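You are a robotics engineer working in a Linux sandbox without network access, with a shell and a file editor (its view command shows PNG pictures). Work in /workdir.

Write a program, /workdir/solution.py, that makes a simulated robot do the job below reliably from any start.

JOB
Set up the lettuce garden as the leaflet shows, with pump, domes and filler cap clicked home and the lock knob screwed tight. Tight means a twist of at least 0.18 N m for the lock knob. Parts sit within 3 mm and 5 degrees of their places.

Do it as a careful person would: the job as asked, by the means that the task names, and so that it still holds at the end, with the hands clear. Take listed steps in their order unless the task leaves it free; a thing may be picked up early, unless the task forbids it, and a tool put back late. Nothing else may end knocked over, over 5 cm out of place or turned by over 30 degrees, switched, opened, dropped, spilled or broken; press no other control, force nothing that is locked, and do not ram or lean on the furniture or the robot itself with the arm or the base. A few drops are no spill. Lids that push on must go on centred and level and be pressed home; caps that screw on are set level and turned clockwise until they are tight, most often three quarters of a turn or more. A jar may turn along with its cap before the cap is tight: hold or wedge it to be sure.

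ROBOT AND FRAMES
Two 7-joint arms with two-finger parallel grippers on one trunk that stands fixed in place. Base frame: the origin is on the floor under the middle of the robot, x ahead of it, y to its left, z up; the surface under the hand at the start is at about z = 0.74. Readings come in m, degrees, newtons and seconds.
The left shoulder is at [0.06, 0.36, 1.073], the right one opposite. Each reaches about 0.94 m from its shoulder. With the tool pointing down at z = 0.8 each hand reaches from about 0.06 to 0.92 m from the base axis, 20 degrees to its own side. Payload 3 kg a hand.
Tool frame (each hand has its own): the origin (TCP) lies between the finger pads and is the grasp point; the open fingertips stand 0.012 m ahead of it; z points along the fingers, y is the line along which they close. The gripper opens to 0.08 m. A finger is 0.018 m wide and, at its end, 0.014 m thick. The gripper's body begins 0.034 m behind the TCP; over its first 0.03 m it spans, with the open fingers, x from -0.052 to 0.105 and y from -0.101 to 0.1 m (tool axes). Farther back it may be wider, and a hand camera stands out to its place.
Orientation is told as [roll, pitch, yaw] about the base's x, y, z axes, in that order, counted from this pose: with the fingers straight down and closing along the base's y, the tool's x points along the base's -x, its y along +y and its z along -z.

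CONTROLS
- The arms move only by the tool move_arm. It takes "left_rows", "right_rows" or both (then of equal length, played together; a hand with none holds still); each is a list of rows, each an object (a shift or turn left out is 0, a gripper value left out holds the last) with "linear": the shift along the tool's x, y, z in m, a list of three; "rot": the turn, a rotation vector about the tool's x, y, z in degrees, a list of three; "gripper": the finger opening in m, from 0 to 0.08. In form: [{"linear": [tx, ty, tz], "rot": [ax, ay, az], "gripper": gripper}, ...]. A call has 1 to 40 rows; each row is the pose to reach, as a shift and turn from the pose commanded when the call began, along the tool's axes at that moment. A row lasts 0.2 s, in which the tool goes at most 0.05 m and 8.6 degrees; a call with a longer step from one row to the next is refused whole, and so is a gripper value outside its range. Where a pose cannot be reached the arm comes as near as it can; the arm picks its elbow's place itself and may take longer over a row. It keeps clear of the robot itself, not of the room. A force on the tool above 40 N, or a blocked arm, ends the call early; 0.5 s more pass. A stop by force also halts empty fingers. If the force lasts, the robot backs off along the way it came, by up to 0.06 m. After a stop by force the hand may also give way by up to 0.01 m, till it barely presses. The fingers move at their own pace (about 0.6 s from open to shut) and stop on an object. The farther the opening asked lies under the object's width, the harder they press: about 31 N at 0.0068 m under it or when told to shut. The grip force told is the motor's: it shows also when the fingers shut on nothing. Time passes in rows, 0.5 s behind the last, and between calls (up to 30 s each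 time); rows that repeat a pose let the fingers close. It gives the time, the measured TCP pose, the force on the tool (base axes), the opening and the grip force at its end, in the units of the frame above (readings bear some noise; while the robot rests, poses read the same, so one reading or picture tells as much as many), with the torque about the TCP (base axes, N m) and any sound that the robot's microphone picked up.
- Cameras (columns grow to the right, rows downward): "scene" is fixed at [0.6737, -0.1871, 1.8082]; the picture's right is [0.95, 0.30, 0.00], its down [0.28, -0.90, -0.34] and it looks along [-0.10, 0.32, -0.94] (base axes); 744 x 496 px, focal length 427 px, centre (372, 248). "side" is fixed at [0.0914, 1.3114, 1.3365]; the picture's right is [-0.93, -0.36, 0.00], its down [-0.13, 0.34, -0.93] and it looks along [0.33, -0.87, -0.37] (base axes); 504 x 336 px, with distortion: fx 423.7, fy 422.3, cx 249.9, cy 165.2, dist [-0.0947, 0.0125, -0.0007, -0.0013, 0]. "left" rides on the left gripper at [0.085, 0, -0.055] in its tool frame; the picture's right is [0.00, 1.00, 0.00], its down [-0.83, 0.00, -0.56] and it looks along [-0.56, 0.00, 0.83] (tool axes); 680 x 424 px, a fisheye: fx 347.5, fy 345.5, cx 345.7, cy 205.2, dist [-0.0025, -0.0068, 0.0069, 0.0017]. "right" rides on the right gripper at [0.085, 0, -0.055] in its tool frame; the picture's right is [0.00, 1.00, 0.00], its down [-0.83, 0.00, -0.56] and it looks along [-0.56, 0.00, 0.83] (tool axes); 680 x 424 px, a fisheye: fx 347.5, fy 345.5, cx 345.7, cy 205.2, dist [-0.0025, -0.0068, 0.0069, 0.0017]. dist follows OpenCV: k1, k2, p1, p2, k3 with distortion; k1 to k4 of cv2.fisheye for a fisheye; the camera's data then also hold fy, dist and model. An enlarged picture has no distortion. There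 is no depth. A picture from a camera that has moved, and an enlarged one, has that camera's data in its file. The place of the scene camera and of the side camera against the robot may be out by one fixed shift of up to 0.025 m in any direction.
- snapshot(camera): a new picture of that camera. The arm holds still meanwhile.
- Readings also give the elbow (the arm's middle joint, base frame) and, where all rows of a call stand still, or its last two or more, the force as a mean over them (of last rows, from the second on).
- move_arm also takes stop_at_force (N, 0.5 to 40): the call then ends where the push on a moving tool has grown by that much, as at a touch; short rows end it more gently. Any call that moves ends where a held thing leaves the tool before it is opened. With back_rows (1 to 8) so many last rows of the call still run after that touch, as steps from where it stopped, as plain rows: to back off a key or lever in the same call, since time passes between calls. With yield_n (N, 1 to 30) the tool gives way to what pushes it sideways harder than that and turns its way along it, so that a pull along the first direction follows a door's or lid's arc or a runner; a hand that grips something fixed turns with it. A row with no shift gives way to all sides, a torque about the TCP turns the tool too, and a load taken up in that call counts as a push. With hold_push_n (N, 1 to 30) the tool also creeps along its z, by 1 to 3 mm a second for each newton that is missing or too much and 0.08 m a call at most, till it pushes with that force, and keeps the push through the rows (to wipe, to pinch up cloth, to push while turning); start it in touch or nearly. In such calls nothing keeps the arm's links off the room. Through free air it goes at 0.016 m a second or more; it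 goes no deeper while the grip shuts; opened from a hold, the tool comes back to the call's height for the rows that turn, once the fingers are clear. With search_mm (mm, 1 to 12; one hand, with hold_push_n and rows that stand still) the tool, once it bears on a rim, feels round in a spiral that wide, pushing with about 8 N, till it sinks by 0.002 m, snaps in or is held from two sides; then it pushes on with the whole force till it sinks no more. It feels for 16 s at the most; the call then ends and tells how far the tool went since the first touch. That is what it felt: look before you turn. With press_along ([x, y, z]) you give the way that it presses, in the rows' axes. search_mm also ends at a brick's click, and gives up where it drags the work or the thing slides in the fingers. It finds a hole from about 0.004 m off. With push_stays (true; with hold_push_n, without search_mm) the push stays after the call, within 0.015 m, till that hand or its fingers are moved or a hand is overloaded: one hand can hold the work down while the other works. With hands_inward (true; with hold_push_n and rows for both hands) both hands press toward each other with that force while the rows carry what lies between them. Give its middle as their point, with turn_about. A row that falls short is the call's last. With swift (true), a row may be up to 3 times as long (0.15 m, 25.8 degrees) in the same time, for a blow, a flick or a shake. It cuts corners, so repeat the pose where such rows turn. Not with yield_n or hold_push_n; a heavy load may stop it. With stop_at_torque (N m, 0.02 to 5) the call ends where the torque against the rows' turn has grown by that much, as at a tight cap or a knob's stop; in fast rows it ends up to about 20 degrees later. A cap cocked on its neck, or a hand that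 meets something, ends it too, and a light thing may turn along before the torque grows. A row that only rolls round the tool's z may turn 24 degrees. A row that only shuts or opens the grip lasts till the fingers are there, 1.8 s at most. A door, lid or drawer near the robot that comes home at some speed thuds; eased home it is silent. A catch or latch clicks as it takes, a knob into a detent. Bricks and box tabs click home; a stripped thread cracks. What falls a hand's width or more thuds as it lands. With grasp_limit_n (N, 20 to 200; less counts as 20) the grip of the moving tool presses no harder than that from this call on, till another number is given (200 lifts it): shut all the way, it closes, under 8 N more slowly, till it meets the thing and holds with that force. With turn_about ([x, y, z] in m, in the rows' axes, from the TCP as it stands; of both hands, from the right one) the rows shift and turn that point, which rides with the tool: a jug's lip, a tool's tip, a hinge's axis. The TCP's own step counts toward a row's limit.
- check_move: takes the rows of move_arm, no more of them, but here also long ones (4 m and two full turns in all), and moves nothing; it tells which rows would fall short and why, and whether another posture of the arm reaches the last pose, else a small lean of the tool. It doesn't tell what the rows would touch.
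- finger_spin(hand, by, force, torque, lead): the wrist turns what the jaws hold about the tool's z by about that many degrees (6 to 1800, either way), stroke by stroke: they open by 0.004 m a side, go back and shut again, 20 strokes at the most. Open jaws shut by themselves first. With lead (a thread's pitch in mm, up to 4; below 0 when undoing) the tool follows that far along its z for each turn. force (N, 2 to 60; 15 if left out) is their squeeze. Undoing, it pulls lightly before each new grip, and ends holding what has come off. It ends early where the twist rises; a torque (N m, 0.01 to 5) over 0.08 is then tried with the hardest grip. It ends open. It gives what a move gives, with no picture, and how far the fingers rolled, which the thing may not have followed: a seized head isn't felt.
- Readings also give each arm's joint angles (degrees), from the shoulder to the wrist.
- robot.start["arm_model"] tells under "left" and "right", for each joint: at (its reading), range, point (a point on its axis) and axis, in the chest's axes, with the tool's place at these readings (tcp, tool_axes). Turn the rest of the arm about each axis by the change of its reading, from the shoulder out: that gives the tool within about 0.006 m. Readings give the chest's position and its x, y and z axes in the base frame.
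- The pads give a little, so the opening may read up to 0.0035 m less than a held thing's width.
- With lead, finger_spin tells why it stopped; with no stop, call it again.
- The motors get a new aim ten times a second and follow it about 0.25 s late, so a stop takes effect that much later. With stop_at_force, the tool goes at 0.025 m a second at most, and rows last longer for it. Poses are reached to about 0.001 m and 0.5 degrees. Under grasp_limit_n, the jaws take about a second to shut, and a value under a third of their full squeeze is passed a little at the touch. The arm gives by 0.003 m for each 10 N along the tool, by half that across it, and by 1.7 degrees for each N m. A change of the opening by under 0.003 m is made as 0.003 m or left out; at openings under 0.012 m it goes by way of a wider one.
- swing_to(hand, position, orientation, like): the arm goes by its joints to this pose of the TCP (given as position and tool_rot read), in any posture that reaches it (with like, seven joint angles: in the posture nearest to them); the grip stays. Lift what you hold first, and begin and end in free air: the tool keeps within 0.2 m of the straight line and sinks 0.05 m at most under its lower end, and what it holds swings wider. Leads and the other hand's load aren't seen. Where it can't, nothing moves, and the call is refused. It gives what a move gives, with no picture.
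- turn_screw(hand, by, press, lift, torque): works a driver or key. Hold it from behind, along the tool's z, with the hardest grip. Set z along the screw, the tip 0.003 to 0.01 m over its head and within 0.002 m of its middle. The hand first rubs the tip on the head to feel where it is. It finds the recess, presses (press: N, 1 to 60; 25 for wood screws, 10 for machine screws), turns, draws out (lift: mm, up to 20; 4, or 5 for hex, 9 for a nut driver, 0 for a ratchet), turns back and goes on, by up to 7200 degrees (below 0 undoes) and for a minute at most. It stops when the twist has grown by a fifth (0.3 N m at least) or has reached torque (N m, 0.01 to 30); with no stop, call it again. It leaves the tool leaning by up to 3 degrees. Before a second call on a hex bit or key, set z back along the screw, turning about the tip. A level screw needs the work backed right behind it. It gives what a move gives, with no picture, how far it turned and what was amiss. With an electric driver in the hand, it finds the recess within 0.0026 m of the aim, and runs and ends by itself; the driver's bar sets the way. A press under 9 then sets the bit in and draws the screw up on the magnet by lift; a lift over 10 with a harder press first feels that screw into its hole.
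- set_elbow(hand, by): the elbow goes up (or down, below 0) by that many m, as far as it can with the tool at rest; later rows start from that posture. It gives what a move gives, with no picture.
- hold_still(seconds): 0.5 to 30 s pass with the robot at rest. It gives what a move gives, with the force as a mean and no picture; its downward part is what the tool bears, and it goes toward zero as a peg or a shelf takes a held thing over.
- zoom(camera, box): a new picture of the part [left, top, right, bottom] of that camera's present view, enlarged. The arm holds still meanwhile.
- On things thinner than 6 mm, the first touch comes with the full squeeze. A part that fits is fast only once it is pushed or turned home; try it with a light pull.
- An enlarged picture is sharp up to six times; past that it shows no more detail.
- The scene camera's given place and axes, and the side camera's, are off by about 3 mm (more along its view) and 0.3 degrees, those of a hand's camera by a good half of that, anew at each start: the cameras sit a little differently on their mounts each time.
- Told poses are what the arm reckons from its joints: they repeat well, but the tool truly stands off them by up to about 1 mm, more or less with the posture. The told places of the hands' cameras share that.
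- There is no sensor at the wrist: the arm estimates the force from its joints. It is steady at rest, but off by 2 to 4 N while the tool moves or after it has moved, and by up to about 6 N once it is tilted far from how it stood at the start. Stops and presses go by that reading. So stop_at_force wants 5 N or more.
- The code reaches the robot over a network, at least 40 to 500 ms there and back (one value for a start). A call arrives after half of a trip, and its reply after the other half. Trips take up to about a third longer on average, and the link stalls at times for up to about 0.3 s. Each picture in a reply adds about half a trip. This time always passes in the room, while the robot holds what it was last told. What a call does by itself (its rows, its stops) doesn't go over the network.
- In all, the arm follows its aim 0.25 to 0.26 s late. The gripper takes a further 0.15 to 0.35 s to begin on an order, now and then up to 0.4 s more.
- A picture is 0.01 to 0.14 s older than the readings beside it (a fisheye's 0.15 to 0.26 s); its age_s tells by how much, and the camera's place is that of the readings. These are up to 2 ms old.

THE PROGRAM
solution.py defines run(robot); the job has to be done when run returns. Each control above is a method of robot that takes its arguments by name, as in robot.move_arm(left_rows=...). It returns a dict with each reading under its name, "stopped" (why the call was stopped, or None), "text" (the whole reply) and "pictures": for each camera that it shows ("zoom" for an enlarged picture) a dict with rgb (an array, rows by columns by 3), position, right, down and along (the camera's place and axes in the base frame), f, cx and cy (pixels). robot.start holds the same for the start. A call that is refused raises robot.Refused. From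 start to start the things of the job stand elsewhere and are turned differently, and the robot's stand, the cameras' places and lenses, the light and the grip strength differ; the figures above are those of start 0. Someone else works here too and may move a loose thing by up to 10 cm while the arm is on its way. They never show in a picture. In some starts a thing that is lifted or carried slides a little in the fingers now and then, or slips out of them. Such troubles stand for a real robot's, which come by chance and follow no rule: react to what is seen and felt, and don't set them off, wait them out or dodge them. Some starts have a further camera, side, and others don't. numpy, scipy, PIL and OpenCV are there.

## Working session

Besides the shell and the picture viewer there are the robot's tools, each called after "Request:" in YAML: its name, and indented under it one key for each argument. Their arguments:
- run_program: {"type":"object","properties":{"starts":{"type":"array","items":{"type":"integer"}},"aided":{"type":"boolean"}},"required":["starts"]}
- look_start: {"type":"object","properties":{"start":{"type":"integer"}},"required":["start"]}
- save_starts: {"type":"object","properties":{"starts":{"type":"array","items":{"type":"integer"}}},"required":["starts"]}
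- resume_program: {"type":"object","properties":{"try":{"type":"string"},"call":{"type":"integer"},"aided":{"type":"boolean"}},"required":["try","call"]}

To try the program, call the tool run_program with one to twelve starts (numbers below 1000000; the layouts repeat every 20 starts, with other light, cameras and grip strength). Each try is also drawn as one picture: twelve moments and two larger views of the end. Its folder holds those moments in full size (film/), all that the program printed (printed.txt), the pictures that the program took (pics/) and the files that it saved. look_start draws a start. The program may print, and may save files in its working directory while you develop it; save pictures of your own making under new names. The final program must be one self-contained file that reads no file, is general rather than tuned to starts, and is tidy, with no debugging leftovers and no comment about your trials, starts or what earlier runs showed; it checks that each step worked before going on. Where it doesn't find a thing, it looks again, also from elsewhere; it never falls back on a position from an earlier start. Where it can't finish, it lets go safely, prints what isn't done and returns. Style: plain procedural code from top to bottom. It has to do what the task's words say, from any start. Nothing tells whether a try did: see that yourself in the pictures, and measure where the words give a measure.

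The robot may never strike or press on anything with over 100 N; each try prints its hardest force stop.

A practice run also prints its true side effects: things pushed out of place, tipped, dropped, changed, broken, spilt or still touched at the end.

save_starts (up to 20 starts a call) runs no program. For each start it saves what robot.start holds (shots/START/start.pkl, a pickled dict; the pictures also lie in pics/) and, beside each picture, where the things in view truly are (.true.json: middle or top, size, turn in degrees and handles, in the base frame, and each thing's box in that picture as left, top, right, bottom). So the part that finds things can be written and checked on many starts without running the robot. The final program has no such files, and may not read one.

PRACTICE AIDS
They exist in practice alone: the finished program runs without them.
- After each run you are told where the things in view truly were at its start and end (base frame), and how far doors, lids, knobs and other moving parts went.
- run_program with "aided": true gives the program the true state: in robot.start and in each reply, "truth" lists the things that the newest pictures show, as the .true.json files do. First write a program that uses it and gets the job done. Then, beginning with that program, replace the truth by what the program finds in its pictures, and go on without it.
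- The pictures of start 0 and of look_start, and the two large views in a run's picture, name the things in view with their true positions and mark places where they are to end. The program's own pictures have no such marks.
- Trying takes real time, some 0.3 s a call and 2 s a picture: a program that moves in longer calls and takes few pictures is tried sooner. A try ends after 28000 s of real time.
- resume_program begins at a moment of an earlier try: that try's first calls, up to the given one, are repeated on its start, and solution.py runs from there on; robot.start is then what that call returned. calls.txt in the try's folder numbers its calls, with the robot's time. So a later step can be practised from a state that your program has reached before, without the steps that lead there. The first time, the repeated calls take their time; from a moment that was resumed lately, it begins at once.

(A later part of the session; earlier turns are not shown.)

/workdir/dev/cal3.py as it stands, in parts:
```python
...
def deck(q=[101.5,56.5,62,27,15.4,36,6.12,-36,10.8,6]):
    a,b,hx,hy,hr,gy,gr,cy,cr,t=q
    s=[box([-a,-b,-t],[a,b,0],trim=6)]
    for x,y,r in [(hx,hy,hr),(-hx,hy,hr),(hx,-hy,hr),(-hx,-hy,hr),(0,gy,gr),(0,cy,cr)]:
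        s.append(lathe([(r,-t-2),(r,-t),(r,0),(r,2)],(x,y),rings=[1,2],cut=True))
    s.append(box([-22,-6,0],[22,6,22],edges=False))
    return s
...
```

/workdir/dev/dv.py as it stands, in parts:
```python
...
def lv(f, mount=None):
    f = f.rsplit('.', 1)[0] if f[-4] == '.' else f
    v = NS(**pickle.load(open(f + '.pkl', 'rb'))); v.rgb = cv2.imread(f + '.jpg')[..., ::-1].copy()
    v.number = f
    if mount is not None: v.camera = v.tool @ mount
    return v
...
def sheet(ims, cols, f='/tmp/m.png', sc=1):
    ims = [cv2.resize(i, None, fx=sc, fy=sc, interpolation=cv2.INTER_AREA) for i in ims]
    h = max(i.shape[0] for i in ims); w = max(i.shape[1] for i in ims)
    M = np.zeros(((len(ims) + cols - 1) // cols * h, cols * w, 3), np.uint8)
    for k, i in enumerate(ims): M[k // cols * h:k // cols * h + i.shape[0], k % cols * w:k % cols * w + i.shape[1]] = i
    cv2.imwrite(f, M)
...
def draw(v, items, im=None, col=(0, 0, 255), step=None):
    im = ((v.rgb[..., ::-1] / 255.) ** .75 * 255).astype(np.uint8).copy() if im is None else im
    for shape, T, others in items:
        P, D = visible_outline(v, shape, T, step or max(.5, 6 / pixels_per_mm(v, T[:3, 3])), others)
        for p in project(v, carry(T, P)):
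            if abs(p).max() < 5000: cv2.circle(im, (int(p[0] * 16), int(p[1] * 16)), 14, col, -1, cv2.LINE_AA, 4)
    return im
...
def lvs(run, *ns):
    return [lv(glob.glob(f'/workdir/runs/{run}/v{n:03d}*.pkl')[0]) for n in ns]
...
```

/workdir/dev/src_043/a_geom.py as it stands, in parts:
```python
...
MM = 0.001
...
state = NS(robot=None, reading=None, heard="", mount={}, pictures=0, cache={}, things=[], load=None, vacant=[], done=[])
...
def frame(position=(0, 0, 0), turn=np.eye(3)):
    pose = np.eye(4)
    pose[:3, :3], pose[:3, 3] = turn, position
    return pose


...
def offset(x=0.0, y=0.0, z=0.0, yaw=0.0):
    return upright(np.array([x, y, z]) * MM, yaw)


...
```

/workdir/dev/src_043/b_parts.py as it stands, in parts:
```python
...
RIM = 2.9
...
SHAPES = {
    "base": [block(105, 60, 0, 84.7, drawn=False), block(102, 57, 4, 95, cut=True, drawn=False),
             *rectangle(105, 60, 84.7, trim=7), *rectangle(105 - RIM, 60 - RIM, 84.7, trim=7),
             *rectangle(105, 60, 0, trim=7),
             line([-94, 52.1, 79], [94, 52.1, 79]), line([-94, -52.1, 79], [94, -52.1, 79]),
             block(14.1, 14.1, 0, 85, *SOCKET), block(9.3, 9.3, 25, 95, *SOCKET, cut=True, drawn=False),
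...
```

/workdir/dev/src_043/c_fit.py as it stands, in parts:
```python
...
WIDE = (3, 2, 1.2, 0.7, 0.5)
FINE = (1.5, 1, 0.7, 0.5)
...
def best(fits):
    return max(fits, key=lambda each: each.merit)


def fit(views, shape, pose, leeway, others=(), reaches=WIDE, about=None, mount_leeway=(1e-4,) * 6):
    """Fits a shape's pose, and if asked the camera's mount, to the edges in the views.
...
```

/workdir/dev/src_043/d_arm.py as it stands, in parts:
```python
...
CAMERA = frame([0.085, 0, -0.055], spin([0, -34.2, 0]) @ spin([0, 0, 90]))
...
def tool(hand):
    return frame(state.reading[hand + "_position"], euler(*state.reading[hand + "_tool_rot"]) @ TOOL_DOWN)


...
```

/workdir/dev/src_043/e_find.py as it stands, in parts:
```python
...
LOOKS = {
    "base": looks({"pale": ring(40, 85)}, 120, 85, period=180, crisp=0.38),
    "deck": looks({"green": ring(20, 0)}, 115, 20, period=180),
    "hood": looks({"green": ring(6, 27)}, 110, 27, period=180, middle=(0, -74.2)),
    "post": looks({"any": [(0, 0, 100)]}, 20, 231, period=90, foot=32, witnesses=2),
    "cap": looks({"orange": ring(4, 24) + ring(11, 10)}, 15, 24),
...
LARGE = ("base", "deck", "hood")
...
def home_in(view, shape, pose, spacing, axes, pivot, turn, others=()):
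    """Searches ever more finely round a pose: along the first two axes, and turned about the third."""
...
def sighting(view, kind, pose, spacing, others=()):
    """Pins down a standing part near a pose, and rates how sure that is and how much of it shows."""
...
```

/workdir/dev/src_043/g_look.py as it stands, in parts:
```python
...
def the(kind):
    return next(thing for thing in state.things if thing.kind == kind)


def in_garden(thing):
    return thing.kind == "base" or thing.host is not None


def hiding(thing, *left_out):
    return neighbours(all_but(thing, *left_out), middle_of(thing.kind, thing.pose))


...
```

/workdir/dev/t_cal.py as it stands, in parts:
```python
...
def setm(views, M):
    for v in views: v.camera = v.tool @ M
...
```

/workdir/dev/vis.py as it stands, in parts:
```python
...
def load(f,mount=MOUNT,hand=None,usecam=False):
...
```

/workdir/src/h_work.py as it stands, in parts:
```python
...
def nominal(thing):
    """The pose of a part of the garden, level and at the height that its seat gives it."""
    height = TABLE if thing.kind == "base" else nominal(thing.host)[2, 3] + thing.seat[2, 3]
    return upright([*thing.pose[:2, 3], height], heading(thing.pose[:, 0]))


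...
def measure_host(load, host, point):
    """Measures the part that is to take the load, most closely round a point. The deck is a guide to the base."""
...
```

```bash
cat /tmp/c1.txt /tmp/c2.txt
```

```text
026_start93 right ref 0.86 [-2.7 -1.2  4.9] [('lsqw', 0.61, 3.2), ('A', 0.86, 0.0), ('C', 0.86, 0.0)]
022_start73 right ref 0.73 [-5.1  2.5  1.2] [('lsqw', 0.73, 0.8), ('A', 0.74, 0.0), ('C', 0.74, 0.0)]
022_start77 right ref 0.28 [ 1.8  0.9 -1. ] [('lsqw', 0.1, 3.2), ('A', 0.1, 3.2), ('C', 0.13, 4.2)]
48 {'lsqw': np.int64(3), 'A': np.int64(1), 'C': np.int64(1)} {'lsqw': 1.17, 'A': 3.47, 'C': 4.34}
023_start79 right ref 0.76 [ 1.6 -4.1  2.3] [('lsqw', 0.75, 0.6), ('A', 0.76, 0.0), ('C', 0.76, 0.1)]
024_start82 right ref 0.73 [-3.1 -4.9  3.5] [('lsqw', 0.63, 2.4), ('A', 0.72, 0.1), ('C', 0.73, 0.1)]
47 {'lsqw': np.int64(2), 'A': np.int64(0), 'C': np.int64(0)} {'lsqw': 1.18, 'A': 3.56, 'C': 4.42}
```

```bash
cd /workdir && cat > dev/t_host2.py <<'E'
exec(open('/workdir/dev/dv.py').read())
cv2.setNumThreads(1)
rng=np.random.default_rng(int(sys.argv[1])); sd=float(sys.argv[2]); stat={}
def around(pose, s): return [pose @ offset(x, y) for x in (-s, 0, s) for y in (-s, 0, s)]
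for run in sys.argv[3:]:
    fs=sorted(glob.glob(run+'/*measure_host.pkl')); groups={}
    for f in fs:
        v=lv(f); groups.setdefault(round(v.tool[0,3]*1e4)*1e5+round(v.tool[1,3]*1e4),[]).append(v)
    for views in groups.values():
        v=views[0]; state.things=v.things; load=v.load; want=load.thing.kind; state.cache={}
        kind={'post':'base','pump':'base','deck':'base','knob':'hood','hood':'post','plug':'basket','dome':'basket'}.get(want,'deck'); point=v.aim
        if kind=='base': continue
        host=min((t for t in v.things if t.kind==kind and in_garden(t)),key=lambda t:norm(t.pose[:2,3]-point[:2]))
        load.thing=[t for t in v.things if t.kind==want and np.allclose(t.pose,load.thing.pose)][0]
        others=hiding(host,load.thing)+[(SHAPES[want],v.tool@load.hold)]
        pose,tilt=(host.pose,1.5) if kind=='hood' else (nominal(host),.3 if kind=='post' else .03)
        lee=[2,2,.15,tilt,tilt,1 if LOOKS[kind].period else .01]
        def F(s): return fit(views,SHAPES[kind],s,lee,others,about=frame(point))
        def both(pose):
            t=time.time()
            a=F(pose); st=home_in(views[0],SHAPES[kind],pose,2*MM,np.eye(3),point,kind in LARGE,others); b=F(st)
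            o=b if b.quality>a.quality+.1 else a
            c=best([b,*map(F,around(pose,4))]); n=c if c.quality>a.quality+.1 else a
            return o,n,time.time()-t
        ref,refn,_=both(pose); at=lambda f:(f.pose@inv(ref.pose)@frame(point))[:3,3]-point
        if norm(at(refn))>.5*MM: print(run[5:],v.name[:4],want,'REF DIFFERS %.2f %.2f'%(ref.quality,refn.quality),at(refn)/MM,flush=True)
        d=rng.normal(0,sd,2); o,n,t=both(frame([*(d*MM+at(ref)[:2]),0])@frame((ref.pose-pose)[:3,3]*[1,1,0])@pose)
        s=stat.setdefault(want,np.zeros(6)); eo,en=norm(at(o)[:2])/MM,norm(at(n)[:2])/MM
        s+=[1,eo>.8,eo>.8 and o.quality>.45,en>.8,en>.8 and n.quality>.45,t]
        if max(eo,en)>.8: print(run[5:],v.name[:4],want,d.round(1),'ref %.2f old %.2f %.1f new %.2f %.1f'%(ref.quality,o.quality,eo,n.quality,en),flush=True)
for k,s in stat.items(): print(k,s[:5],'%.1fs'%(s[5]/s[0]))
E
(OMP_NUM_THREADS=1 timeout 570 python dev/t_host2.py 1 3 runs/028* > /tmp/c1.txt 2>&1 &  OMP_NUM_THREADS=1 timeout 570 python dev/t_host2.py 2 3 runs/042* > /tmp/c2.txt 2>&1; wait); cat /tmp/c1.txt /tmp/c2.txt
```

```text
028_start101 v044 cap [1.9 2. ] ref 0.63 old 0.73 1.0 new 0.73 1.0
028_start103 v044 cap REF DIFFERS 0.61 0.86 [ 0.57 -0.96 -0.89]
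028_start103 v044 cap [3.7 1.1] ref 0.61 old 0.61 0.0 new 0.86 1.1
028_start103 v049 gauge [-2.6 -4.5] ref 0.85 old 0.66 1.8 new 0.67 1.8
028_start103 v070 basket [-0.6  2.6] ref 0.85 old 0.75 0.8 new 0.75 0.8
028_start103 v096 plug [-7.4  1.9] ref 0.93 old 0.24 5.2 new 0.26 5.2
028_start98 v082 basket [-3.2 -2.7] ref 0.53 old 0.96 0.8 new 0.96 0.8
cap [7. 1. 1. 2. 2.] 1.6s
gauge [7. 1. 1. 1. 1.] 1.9s
basket [29.  2.  2.  2.  2.] 1.8s
plug [24.  1.  0.  1.  0.] 0.6s
dome [24.  0.  0.  0.  0.] 0.6s
hood [6. 0. 0. 0. 0.] 0.4s
knob [6. 0. 0. 0. 0.] 4.7s
042_start116 v063 basket [-3.4 -1.3] ref 0.92 old 0.68 0.9 new 0.92 0.0
042_start116 v070 basket [-2.3 -3.2] ref 0.95 old 0.62 1.4 new 0.95 0.0
042_start121 v134 hood [ 1.7 -1.3] ref 0.65 old 0.56 1.4 new 0.56 1.4
042_start123 v049 gauge [3.1 1.5] ref 0.75 old 0.84 0.9 new 0.84 0.9
cap [6. 0. 0. 0. 0.] 1.8s
gauge [7. 1. 1. 1. 1.] 1.7s
basket [29.  2.  2.  0.  0.] 1.8s
plug [24.  0.  0.  0.  0.] 0.5s
dome [24.  0.  0.  0.  0.] 0.5s
hood [6. 1. 1. 1. 1.] 0.4s
knob [8. 0. 0. 0. 0.] 3.7s
```

```bash
cd /workdir && python - <<'E'
s=open('dev/t_host2.py').read()
s=s.replace("def F(s): return fit(views,SHAPES[kind],s,lee,others,about=frame(point))","def F(s,r=WIDE): return fit(views,SHAPES[kind],s,lee,others,r,about=frame(point))")
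s=s.replace("c=best([b,*map(F,around(pose,4))]); n=c if c.quality>a.quality+.1 else a","""n=a
            if a.quality<.8:
                c=best([b,*map(F,around(pose,4))]); c=best(F(p,FINE) for p in around(c.pose,1.2)); n=c if c.quality>a.quality+.1 else a""")
s=s.replace("ref,refn,_=both(pose)","refn,ref,_=both(pose)").replace(">.8",">.6")
open('dev/t_host2.py','w').write(s)
E
(OMP_NUM_THREADS=1 timeout 570 python dev/t_host2.py 1 3 runs/028* > /tmp/c1.txt 2>&1 &  OMP_NUM_THREADS=1 timeout 570 python dev/t_host2.py 2 3 runs/042* > /tmp/c2.txt 2>&1; wait); cat /tmp/c1.txt /tmp/c2.txt
```

```text
028_start101 v044 cap REF DIFFERS 0.73 0.63 [-0.79 -0.41  0.77]
028_start101 v049 gauge [-1.5 -4.9] ref 0.54 old 0.54 0.0 new 0.55 0.8
028_start101 v077 basket REF DIFFERS 0.86 0.71 [ 0.21 -0.5  -1.29]
028_start103 v044 cap REF DIFFERS 0.86 0.61 [-0.6   0.97  0.93]
028_start103 v049 gauge [-2.6 -4.5] ref 0.87 old 0.66 1.8 new 0.86 0.1
028_start103 v056 basket [ 5.3 -0.3] ref 0.72 old 0.71 0.5 new 0.80 0.8
028_start103 v070 basket [-0.6  2.6] ref 0.86 old 0.75 0.8 new 0.79 0.9
028_start103 v071 basket REF DIFFERS 0.96 0.91 [0.05 0.5  0.4 ]
028_start103 v071 basket [0.1 0. ] ref 0.96 old 0.63 0.9 new 0.97 0.1
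028_start103 v096 plug [-7.4  1.9] ref 0.93 old 0.24 5.2 new 0.27 5.3
028_start98 v045 cap [-3.3  4.4] ref 0.88 old 0.88 0.0 new 0.94 0.9
028_start98 v049 gauge REF DIFFERS 0.86 0.41 [-0.97 -0.03 -0.5 ]
028_start98 v082 basket REF DIFFERS 0.96 0.53 [-0.79  0.22 -0.97]
028_start99 v049 gauge [-1.7 -3.5] ref 0.74 old 0.74 0.0 new 0.73 1.0
cap [7. 0. 0. 1. 1.] 2.2s
gauge [7. 1. 1. 2. 2.] 3.0s
basket [29.  2.  2.  2.  2.] 2.4s
plug [24.  1.  0.  1.  0.] 0.7s
dome [24.  0.  0.  0.  0.] 0.8s
hood [6. 0. 0. 0. 0.] 0.7s
knob [6. 0. 0. 0. 0.] 3.4s
042_start116 v063 basket [-3.4 -1.3] ref 0.92 old 0.69 0.9 new 0.92 0.0
042_start116 v070 basket [-2.3 -3.2] ref 0.95 old 0.62 1.4 new 0.95 0.0
042_start116 v084 basket REF DIFFERS 0.94 0.71 [0.28 1.17 0.48]
042_start116 v084 basket [-0.7  4. ] ref 0.94 old 0.71 1.2 new 0.94 0.1
042_start119 v066 basket [-0.2 -3.8] ref 0.71 old 0.71 0.0 new 0.70 0.7
042_start121 v070 basket REF DIFFERS 0.86 0.54 [0.02 0.22 0.51]
042_start121 v078 basket [-2.9  5. ] ref 0.99 old 0.99 0.0 new 0.99 0.9
042_start121 v134 hood [ 1.7 -1.3] ref 0.65 old 0.56 1.4 new 0.68 0.0
042_start122 v063 basket REF DIFFERS 0.82 0.72 [ 0.11 -0.21 -0.54]
042_start123 v049 gauge [3.1 1.5] ref 0.75 old 0.84 0.9 new 0.84 0.9
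cap [6. 0. 0. 0. 0.] 1.8s
gauge [7. 1. 1. 1. 1.] 2.2s
basket [29.  3.  3.  2.  2.] 2.4s
plug [24.  0.  0.  0.  0.] 0.7s
dome [24.  0.  0.  0.  0.] 0.9s
hood [6. 1. 1. 0. 0.] 0.7s
knob [8. 0. 0. 0. 0.] 6.5s
```

```bash
cd /workdir && grep -h -B3 -A2 "TROUBLE" <(for f in runs/02[6-8]*/log.txt runs/038*/log.txt runs/042*/log.txt; do grep -v '^   \.' $f | sed "s#^#$(echo $f | cut -d/ -f2 | cut -c1-3,10-) #"; done) | grep -E "TROUBLE|sight|again|seek|host|pinned|calib|guide" | cut -c1-150; for k in sight again; do for p in pump deck cap gauge basket plug dome post hood knob; do echo -n "$k $p: "; grep -h " $k $p " runs/02[3-8]*/log.txt runs/038*/log.txt runs/042*/log.txt | awk '{print $6}' | sort -n | awk '{a[NR]=$1} END{print NR":", a[1],a[2],a[3],a[4],a[5],a[6],a[7],a[8],"med",a[int(NR/2)]}'; done; done
```

```text
02677 #148 v35 c61 TROUBLE deck the deck did not come to rest on its seat
02677 #201 v46 c67 TROUBLE deck the deck did not come to rest on its seat
02690 #122 v29 c65 sight deck 0.959 [0.06 0.39 0.14] err [ 0.5 -0.4  0.7] yaw 1 tilt 0
02690 #126 v30 c65 again deck 0.919 0.857 [-0.32 -0.02  0.5 ] [-0.02 -0.01  0.06] err [ 0.2 -0.5  1.2] yaw 1 tilt 0
02690 #130 v30 c65 TROUBLE deck the deck has slipped
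02690 #142 v32 c66 seek deck 2 0.917 [ 0.55 -3.62 -0.13] err [-0.1 -1.3 -0.1] yaw -0 tilt 0
02690 #639 v137 c110 sight hood 0.97 [0.44 1.59 1.7 ] err [0.3 0.6 0.2] yaw 1 tilt 0
02690 #643 v138 c110 again hood 0.934 0.378 [-0.01  0.06 -0.04] [-0.31  0.7   0.58] err [0.3 0.7 0.2] yaw 1 tilt 0
02690 #647 v138 c110 TROUBLE hood the hood has slipped
02690 #659 v140 c111 seek hood 2 0.904 [-0.61 -0.32 -0.44] err [ 0.7 -0.4 -0.4] yaw 0 tilt 0
02693 #79 v20 c65 pinned base 0.739 [-3.18  1.08 -0.75] err [ 0.  -0.2 -0.7] yaw 0 tilt 0
02693 #83 v21 c65 sight pump 0.759 [-1.35  0.93 -0.39] err [-0.3 -0.  -0.4] yaw 0 tilt 0
02693 #87 v22 c65 again pump 0.125 0.0804 [-0.01  0.01 -0.08] [-0.03 -0.45 -0.09] err [29.7 -4.  -0.5] yaw 3 tilt 0
02693 #87 v22 c65 TROUBLE pump the pump is not where it was
02693 #99 v24 c67 seek pump 2 0.763 [-30.62   4.01   0.35] err [-0.9 -0.  -0.1] yaw 0 tilt 0
02785 #96 v24 c49 host base 0.623 [0.68 0.33 0.02] 0.00801 err [1.7 0.5 0. ] yaw -0 tilt 0
02785 #101 v26 c49 host base 0.371 [-0.17  0.02  0.12] 0.00267 err [1.5 0.5 0.1] yaw -0 tilt 0
02785 #101 v26 c49 TROUBLE deck the base is not where it was
02785 #120 v29 c51 seek base 2 0.671 [-1.33 -0.61  0.36] err [ 0.4 -0.1  0.4] yaw -0 tilt 0
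02898 #222 v50 c58 host deck 0.415 [ 0.12 -0.31  0.41] 0.023 err [-0.5 -0.4  0.4] yaw -0 tilt 0
02898 #222 v50 c58 TROUBLE gauge the deck is not where it was
02898 #234 v52 c59 seek deck 2 0.701 [ 0.73 -1.26 -0.29] err [ 0.1 -1.4  1.1] yaw 1 tilt 0
038116 #604 v128 c83 sight hood 0.986 [-2.05  0.53  2.37] err [-0.   0.5  0.4] yaw 0 tilt 0
038116 #608 v129 c83 again hood 0.906 0.925 [-0.21  0.02  0.52] [-0.05  0.02  0.08] err [-0.3  0.5  0.9] yaw 0 tilt 0
038116 #612 v129 c83 TROUBLE hood the hood has slipped
038116 #624 v131 c84 seek hood 2 0.935 [-0.24  2.88 -0.29] err [-0.1 -0.8 -0.3] yaw -0 tilt 0
038120 #67 v17 c43 calibrated left 0.691 [-3.19 -0.94  3.26] err [ 1.  -0.   1.4] yaw 0 tilt 0
038120 #79 v20 c45 pinned base 0.332 [1.93 0.02 1.21] err [ 1.  -0.8  1.2] yaw -0 tilt 0
038120 #79 v20 c45 TROUBLE pump the base is not where it was
038120 #90 v22 c47 seek base 2 0.46 [ 1.41 -0.47  0.83] err [ 0.5 -1.3  2.1] yaw -0 tilt 0
038120 #102 v25 c49 pinned base 0.298 [0.45 0.7  1.36] err [ 0.9 -0.6  1.4] yaw -0 tilt 0
038120 #102 v25 c49 TROUBLE pump the base is not where it was
038120 #113 v27 c51 seek base 2 0.511 [-0.1   0.06  0.18] err [ 0.4 -1.2  2.2] yaw -0 tilt 0
038120 #164 v38 c56 pinned base 0.227 [0.11 0.17 1.52] err [ 0.8 -0.7  1.5] yaw -0 tilt 0
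038120 #164 v38 c56 TROUBLE deck the base is not where it was
038120 #175 v40 c58 seek base 2 0.528 [-0.11 -0.15  0.28] err [ 0.6 -1.   0.8] yaw -0 tilt 0
038120 #290 v65 c66 host deck 0.43 [ 2.51 -0.28  0.09] 0.0681 err [ 2.  -1.3  0.1] yaw 1 tilt 0
038120 #290 v65 c66 TROUBLE gauge the deck is not where it was
038120 #302 v67 c67 seek deck 2 0.739 [-0.38  0.48  0.3 ] err [-0.9 -0.5  0.6] yaw 0 tilt 0
042111 #135 v32 c56 host base 0.863 [-0.47  0.14  0.03] 0.00613 err [-0.6 -0.1  0. ] yaw -0 tilt 0
042111 #141 v32 c56 TROUBLE deck the left arm was stopped: stopped in row 7 (left hand): the force on the tool passed its limit at 40 N (the readings 
042116 #122 v29 c58 sight deck 0.912 [-0.08  0.06 -0.02] err [-0.4 -0.  -0.7] yaw 1 tilt 0
042116 #126 v30 c58 again deck 0.946 0.89 [ 0.02 -0.02  0.53] [-0.01 -0.01  0.04] err [-0.4 -0.  -0.1] yaw 1 tilt 0
042116 #130 v30 c58 TROUBLE deck the deck has slipped
042116 #142 v32 c59 seek deck 2 0.915 [ 1.15 -3.85 -0.89] err [-0.1  0.1 -0.9] yaw 0 tilt 0
042116 #640 v135 c103 sight hood 0.988 [-3.31  1.85  1.93] err [ 0.7 -0.1  0.3] yaw 0 tilt 0
042116 #644 v136 c103 again hood 0.909 0.909 [-0.07  0.05  0.18] [-0.02  0.04  0.03] err [ 0.6 -0.1  0.5] yaw 0 tilt 0
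042116 #648 v136 c103 TROUBLE hood the hood has slipped
042116 #660 v138 c104 seek hood 2 0.936 [-2.49 -1.49 -0.42] err [ 0.1 -0.3 -0.4] yaw -0 tilt 0
sight pump: 37: 0.75 0.759 0.76 0.781 0.797 0.799 0.802 0.814 med 0.864
sight deck: 57: 0.791 0.793 0.818 0.821 0.823 0.825 0.825 0.826 med 0.837
sight cap: 35: 0.758 0.768 0.769 0.769 0.772 0.775 0.778 0.779 med 0.801
sight gauge: 35: 0.872 0.877 0.88 0.887 0.89 0.89 0.892 0.893 med 0.903
sight basket: 140: 0.772 0.776 0.778 0.78 0.78 0.783 0.785 0.785 med 0.84
sight plug: 140: 0.444 0.487 0.5 0.505 0.527 0.544 0.558 0.572 med 0.646
sight dome: 140: 0.582 0.609 0.615 0.618 0.629 0.63 0.631 0.634 med 0.773
sight post: 37: 0.611 0.642 0.655 0.66 0.698 0.755 0.756 0.757 med 0.839
sight hood: 37: 0.955 0.956 0.958 0.963 0.969 0.969 0.97 0.97 med 0.982
sight knob: 49: 0.318 0.336 0.371 0.44 0.446 0.447 0.577 0.579 med 0.637
again pump: 37: 0.125 0.844 0.847 0.851 0.858 0.86 0.86 0.86 med 0.87
again deck: 57: 0.859 0.9 0.907 0.909 0.914 0.919 0.919 0.92 med 0.931
again cap: 35: 0.776 0.776 0.778 0.779 0.781 0.782 0.783 0.784 med 0.8
again gauge: 35: 0.871 0.872 0.875 0.882 0.882 0.889 0.898 0.898 med 0.91
again basket: 140: 0.786 0.805 0.811 0.811 0.812 0.814 0.816 0.818 med 0.862
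again plug: 140: 0.558 0.561 0.564 0.566 0.568 0.569 0.57 0.571 med 0.598
again dome: 140: 0.514 0.518 0.545 0.571 0.584 0.6 0.603 0.609 med 0.775
again post: 37: 0.616 0.659 0.693 0.742 0.752 0.76 0.761 0.769 med 0.833
again hood: 37: 0.817 0.864 0.884 0.893 0.894 0.896 0.899 0.901 med 0.916
again knob: 48: 0.196 0.218 0.504 0.508 0.518 0.62 0.687 0.709 med 0.735
```

```bash
cd /workdir && grep -H "knob 0\.[1-4]" runs/02[3-8]*/log.txt runs/038*/log.txt runs/042*/log.txt | cut -c1-120; grep -h "pinned" runs/02[6-8]*/log.txt runs/038*/log.txt runs/042*/log.txt | awk '{print $6}' | sort -n | head -20 | tr '\n' ' '; cat > /tmp/a.py <<'E'
src=open('/workdir/dev/t_cal.py').read(); exec(src[:src.index('rng = ')])
run='038_start120'
V = lvs(run, *range(13, 18)); state.things = V[-1].things; deck = the('deck'); others = hiding(deck)
for fn in (old,C):
    f=fn(V,deck.pose,others,CAMERA); print(f.quality,f.merit,(f.mount-CAMERA)[:3,3]/MM,f.pose[2,3])
    for a in (18,23,36):
        views=lvs(run,a,a+1,a+2); setm(views,f.mount); state.things=views[-1].things; base=the('base'); leeway=[2, 2, 0.15, 0.03, 0.03, 1]
        found = sighting(views[0], "base", nominal(base), 2 * MM, hiding(base))
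        found = fit(views, SHAPES["base"], found.pose, leeway, hiding(base))
        for _ in range(2):
            starts = [found.pose @ offset(x, y) for x in (-RIM, 0, RIM) for y in (-RIM, 0, RIM)]
            found = best(fit(views, SHAPES["base"], start, leeway, hiding(base), FINE) for start in starts)
        print('   ',found.quality,found.merit,found.pose[:3,3].round(4).tolist(),[round(float(fit([v],SHAPES['base'],found.pose,[.01]*6,hiding(base),reaches=(0.5,)).quality),2) for v in views])
sheet([draw(v,[(SHAPES['base'],found.pose,hiding(base))],step=4) for v in views]+[v.rgb[...,::-1] for v in views],3,sc=.75)
E
python /tmp/a.py
```

```text
runs/023_start68/log.txt:#706 v149 c104 hold SLID knob 0.226 0.684 [-0.8   0.15  5.06] [-0.   -0.06  0.  ] err -
runs/023_start74/log.txt:#640 v137 c95 hold SLID knob 0.203 0.731 [-0.73 -0.06  5.35] [0.   0.04 0.  ] err -
runs/023_start77/log.txt:#702 v153 c128 sight knob 0.446 0.446 [ 4.98  3.7  -2.49] err -
runs/023_start77/log.txt:#714 v155 c128 hold kept knob 0.418 0.409 [-0.07 -0.07  0.62] [ 0. -0.  0.] err -
runs/023_start77/log.txt:#723 v156 c129 sight knob 0.44 0.44 [-6.26 -1.38  0.03] err -
runs/023_start77/log.txt:#727 v157 c129 again knob 0.196 0.21 [ 0.74  0.18 -0.93] [-0.42  0.02  0.34] err -
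runs/023_start77/log.txt:#743 v160 c129 sight knob 0.371 0.371 [-3.68 -0.38  0.35] err -
runs/023_start77/log.txt:#747 v161 c129 again knob 0.218 0.221 [-0.05 -0.02  0.32] [ 0.39  0.03 -0.13] err -
runs/023_start77/log.txt:#763 v164 c130 sight knob 0.318 0.318 [-4.76  0.82 -1.91] err -
runs/023_start77/log.txt:#778 v167 c130 sight knob 0.336 0.336 [-2.58  2.98 -1.68] err -
runs/023_start77/log.txt:#789 v169 c131 hold kept knob 0.42 0.432 [-0.31 -0.06 -0.69] [ 0. -0.  0.] err -
runs/023_start77/log.txt:#803 v172 c132 hold kept knob 0.426 0.405 [ 0.11 -0.   -0.1 ] [ 0. -0. -0.] err -
runs/023_start77/log.txt:#817 v175 c134 hold kept knob 0.44 0.441 [ 0.01  0.04 -0.07] [ 0. -0. -0.] err -
runs/023_start77/log.txt:#831 v178 c135 hold kept knob 0.445 0.436 [-0.42 -0.09  0.43] [ 0. -0.  0.] err -
runs/023_start77/log.txt:#840 v179 c135 sight knob 0.447 0.447 [-0.35 -1.09  0.54] err -
runs/023_start77/log.txt:#851 v181 c136 hold kept knob 0.438 0.449 [ 0.05 -0.03 -0.39] [ 0. -0. -0.] err -
runs/023_start77/log.txt:#865 v184 c137 hold kept knob 0.482 0.479 [-0.48 -0.07  0.43] [ 0. -0. -0.] err -
runs/028_start101/log.txt:#671 v139 c96 hold SLID knob 0.253 0.671 [-1.44  0.23  4.21] [ 0.   -0.03 -0.  ] err -
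0.227 0.298 0.332 0.336 0.477 0.528 0.531 0.571 0.575 0.581 0.593 0.595 0.632 0.647 0.654 0.655 0.689 0.697 0.71 0.712 0.6891831 0.8560239 [-3.17 -0.94  3.24] 0.7513792600906014
    0.32439736 0.5081257 [0.575, 0.1527, 0.7412] [0.69, 0.32, 0.54]
    0.29856458 0.5568735 [0.5749, 0.1529, 0.7414] [0.81, 0.3, 0.56]
    0.2276679 0.517201 [0.5748, 0.1528, 0.7416] [0.8, 0.23, 0.52]
0.6891969 0.8564642 [-3.17 -0.94  3.24] 0.7513794361103497
    0.3255038 0.50851995 [0.575, 0.1527, 0.7412] [0.69, 0.32, 0.54]
    0.2985901 0.5564982 [0.5749, 0.1529, 0.7414] [0.81, 0.3, 0.56]
    0.22644445 0.5167832 [0.5748, 0.1528, 0.7416] [0.8, 0.23, 0.52]
```

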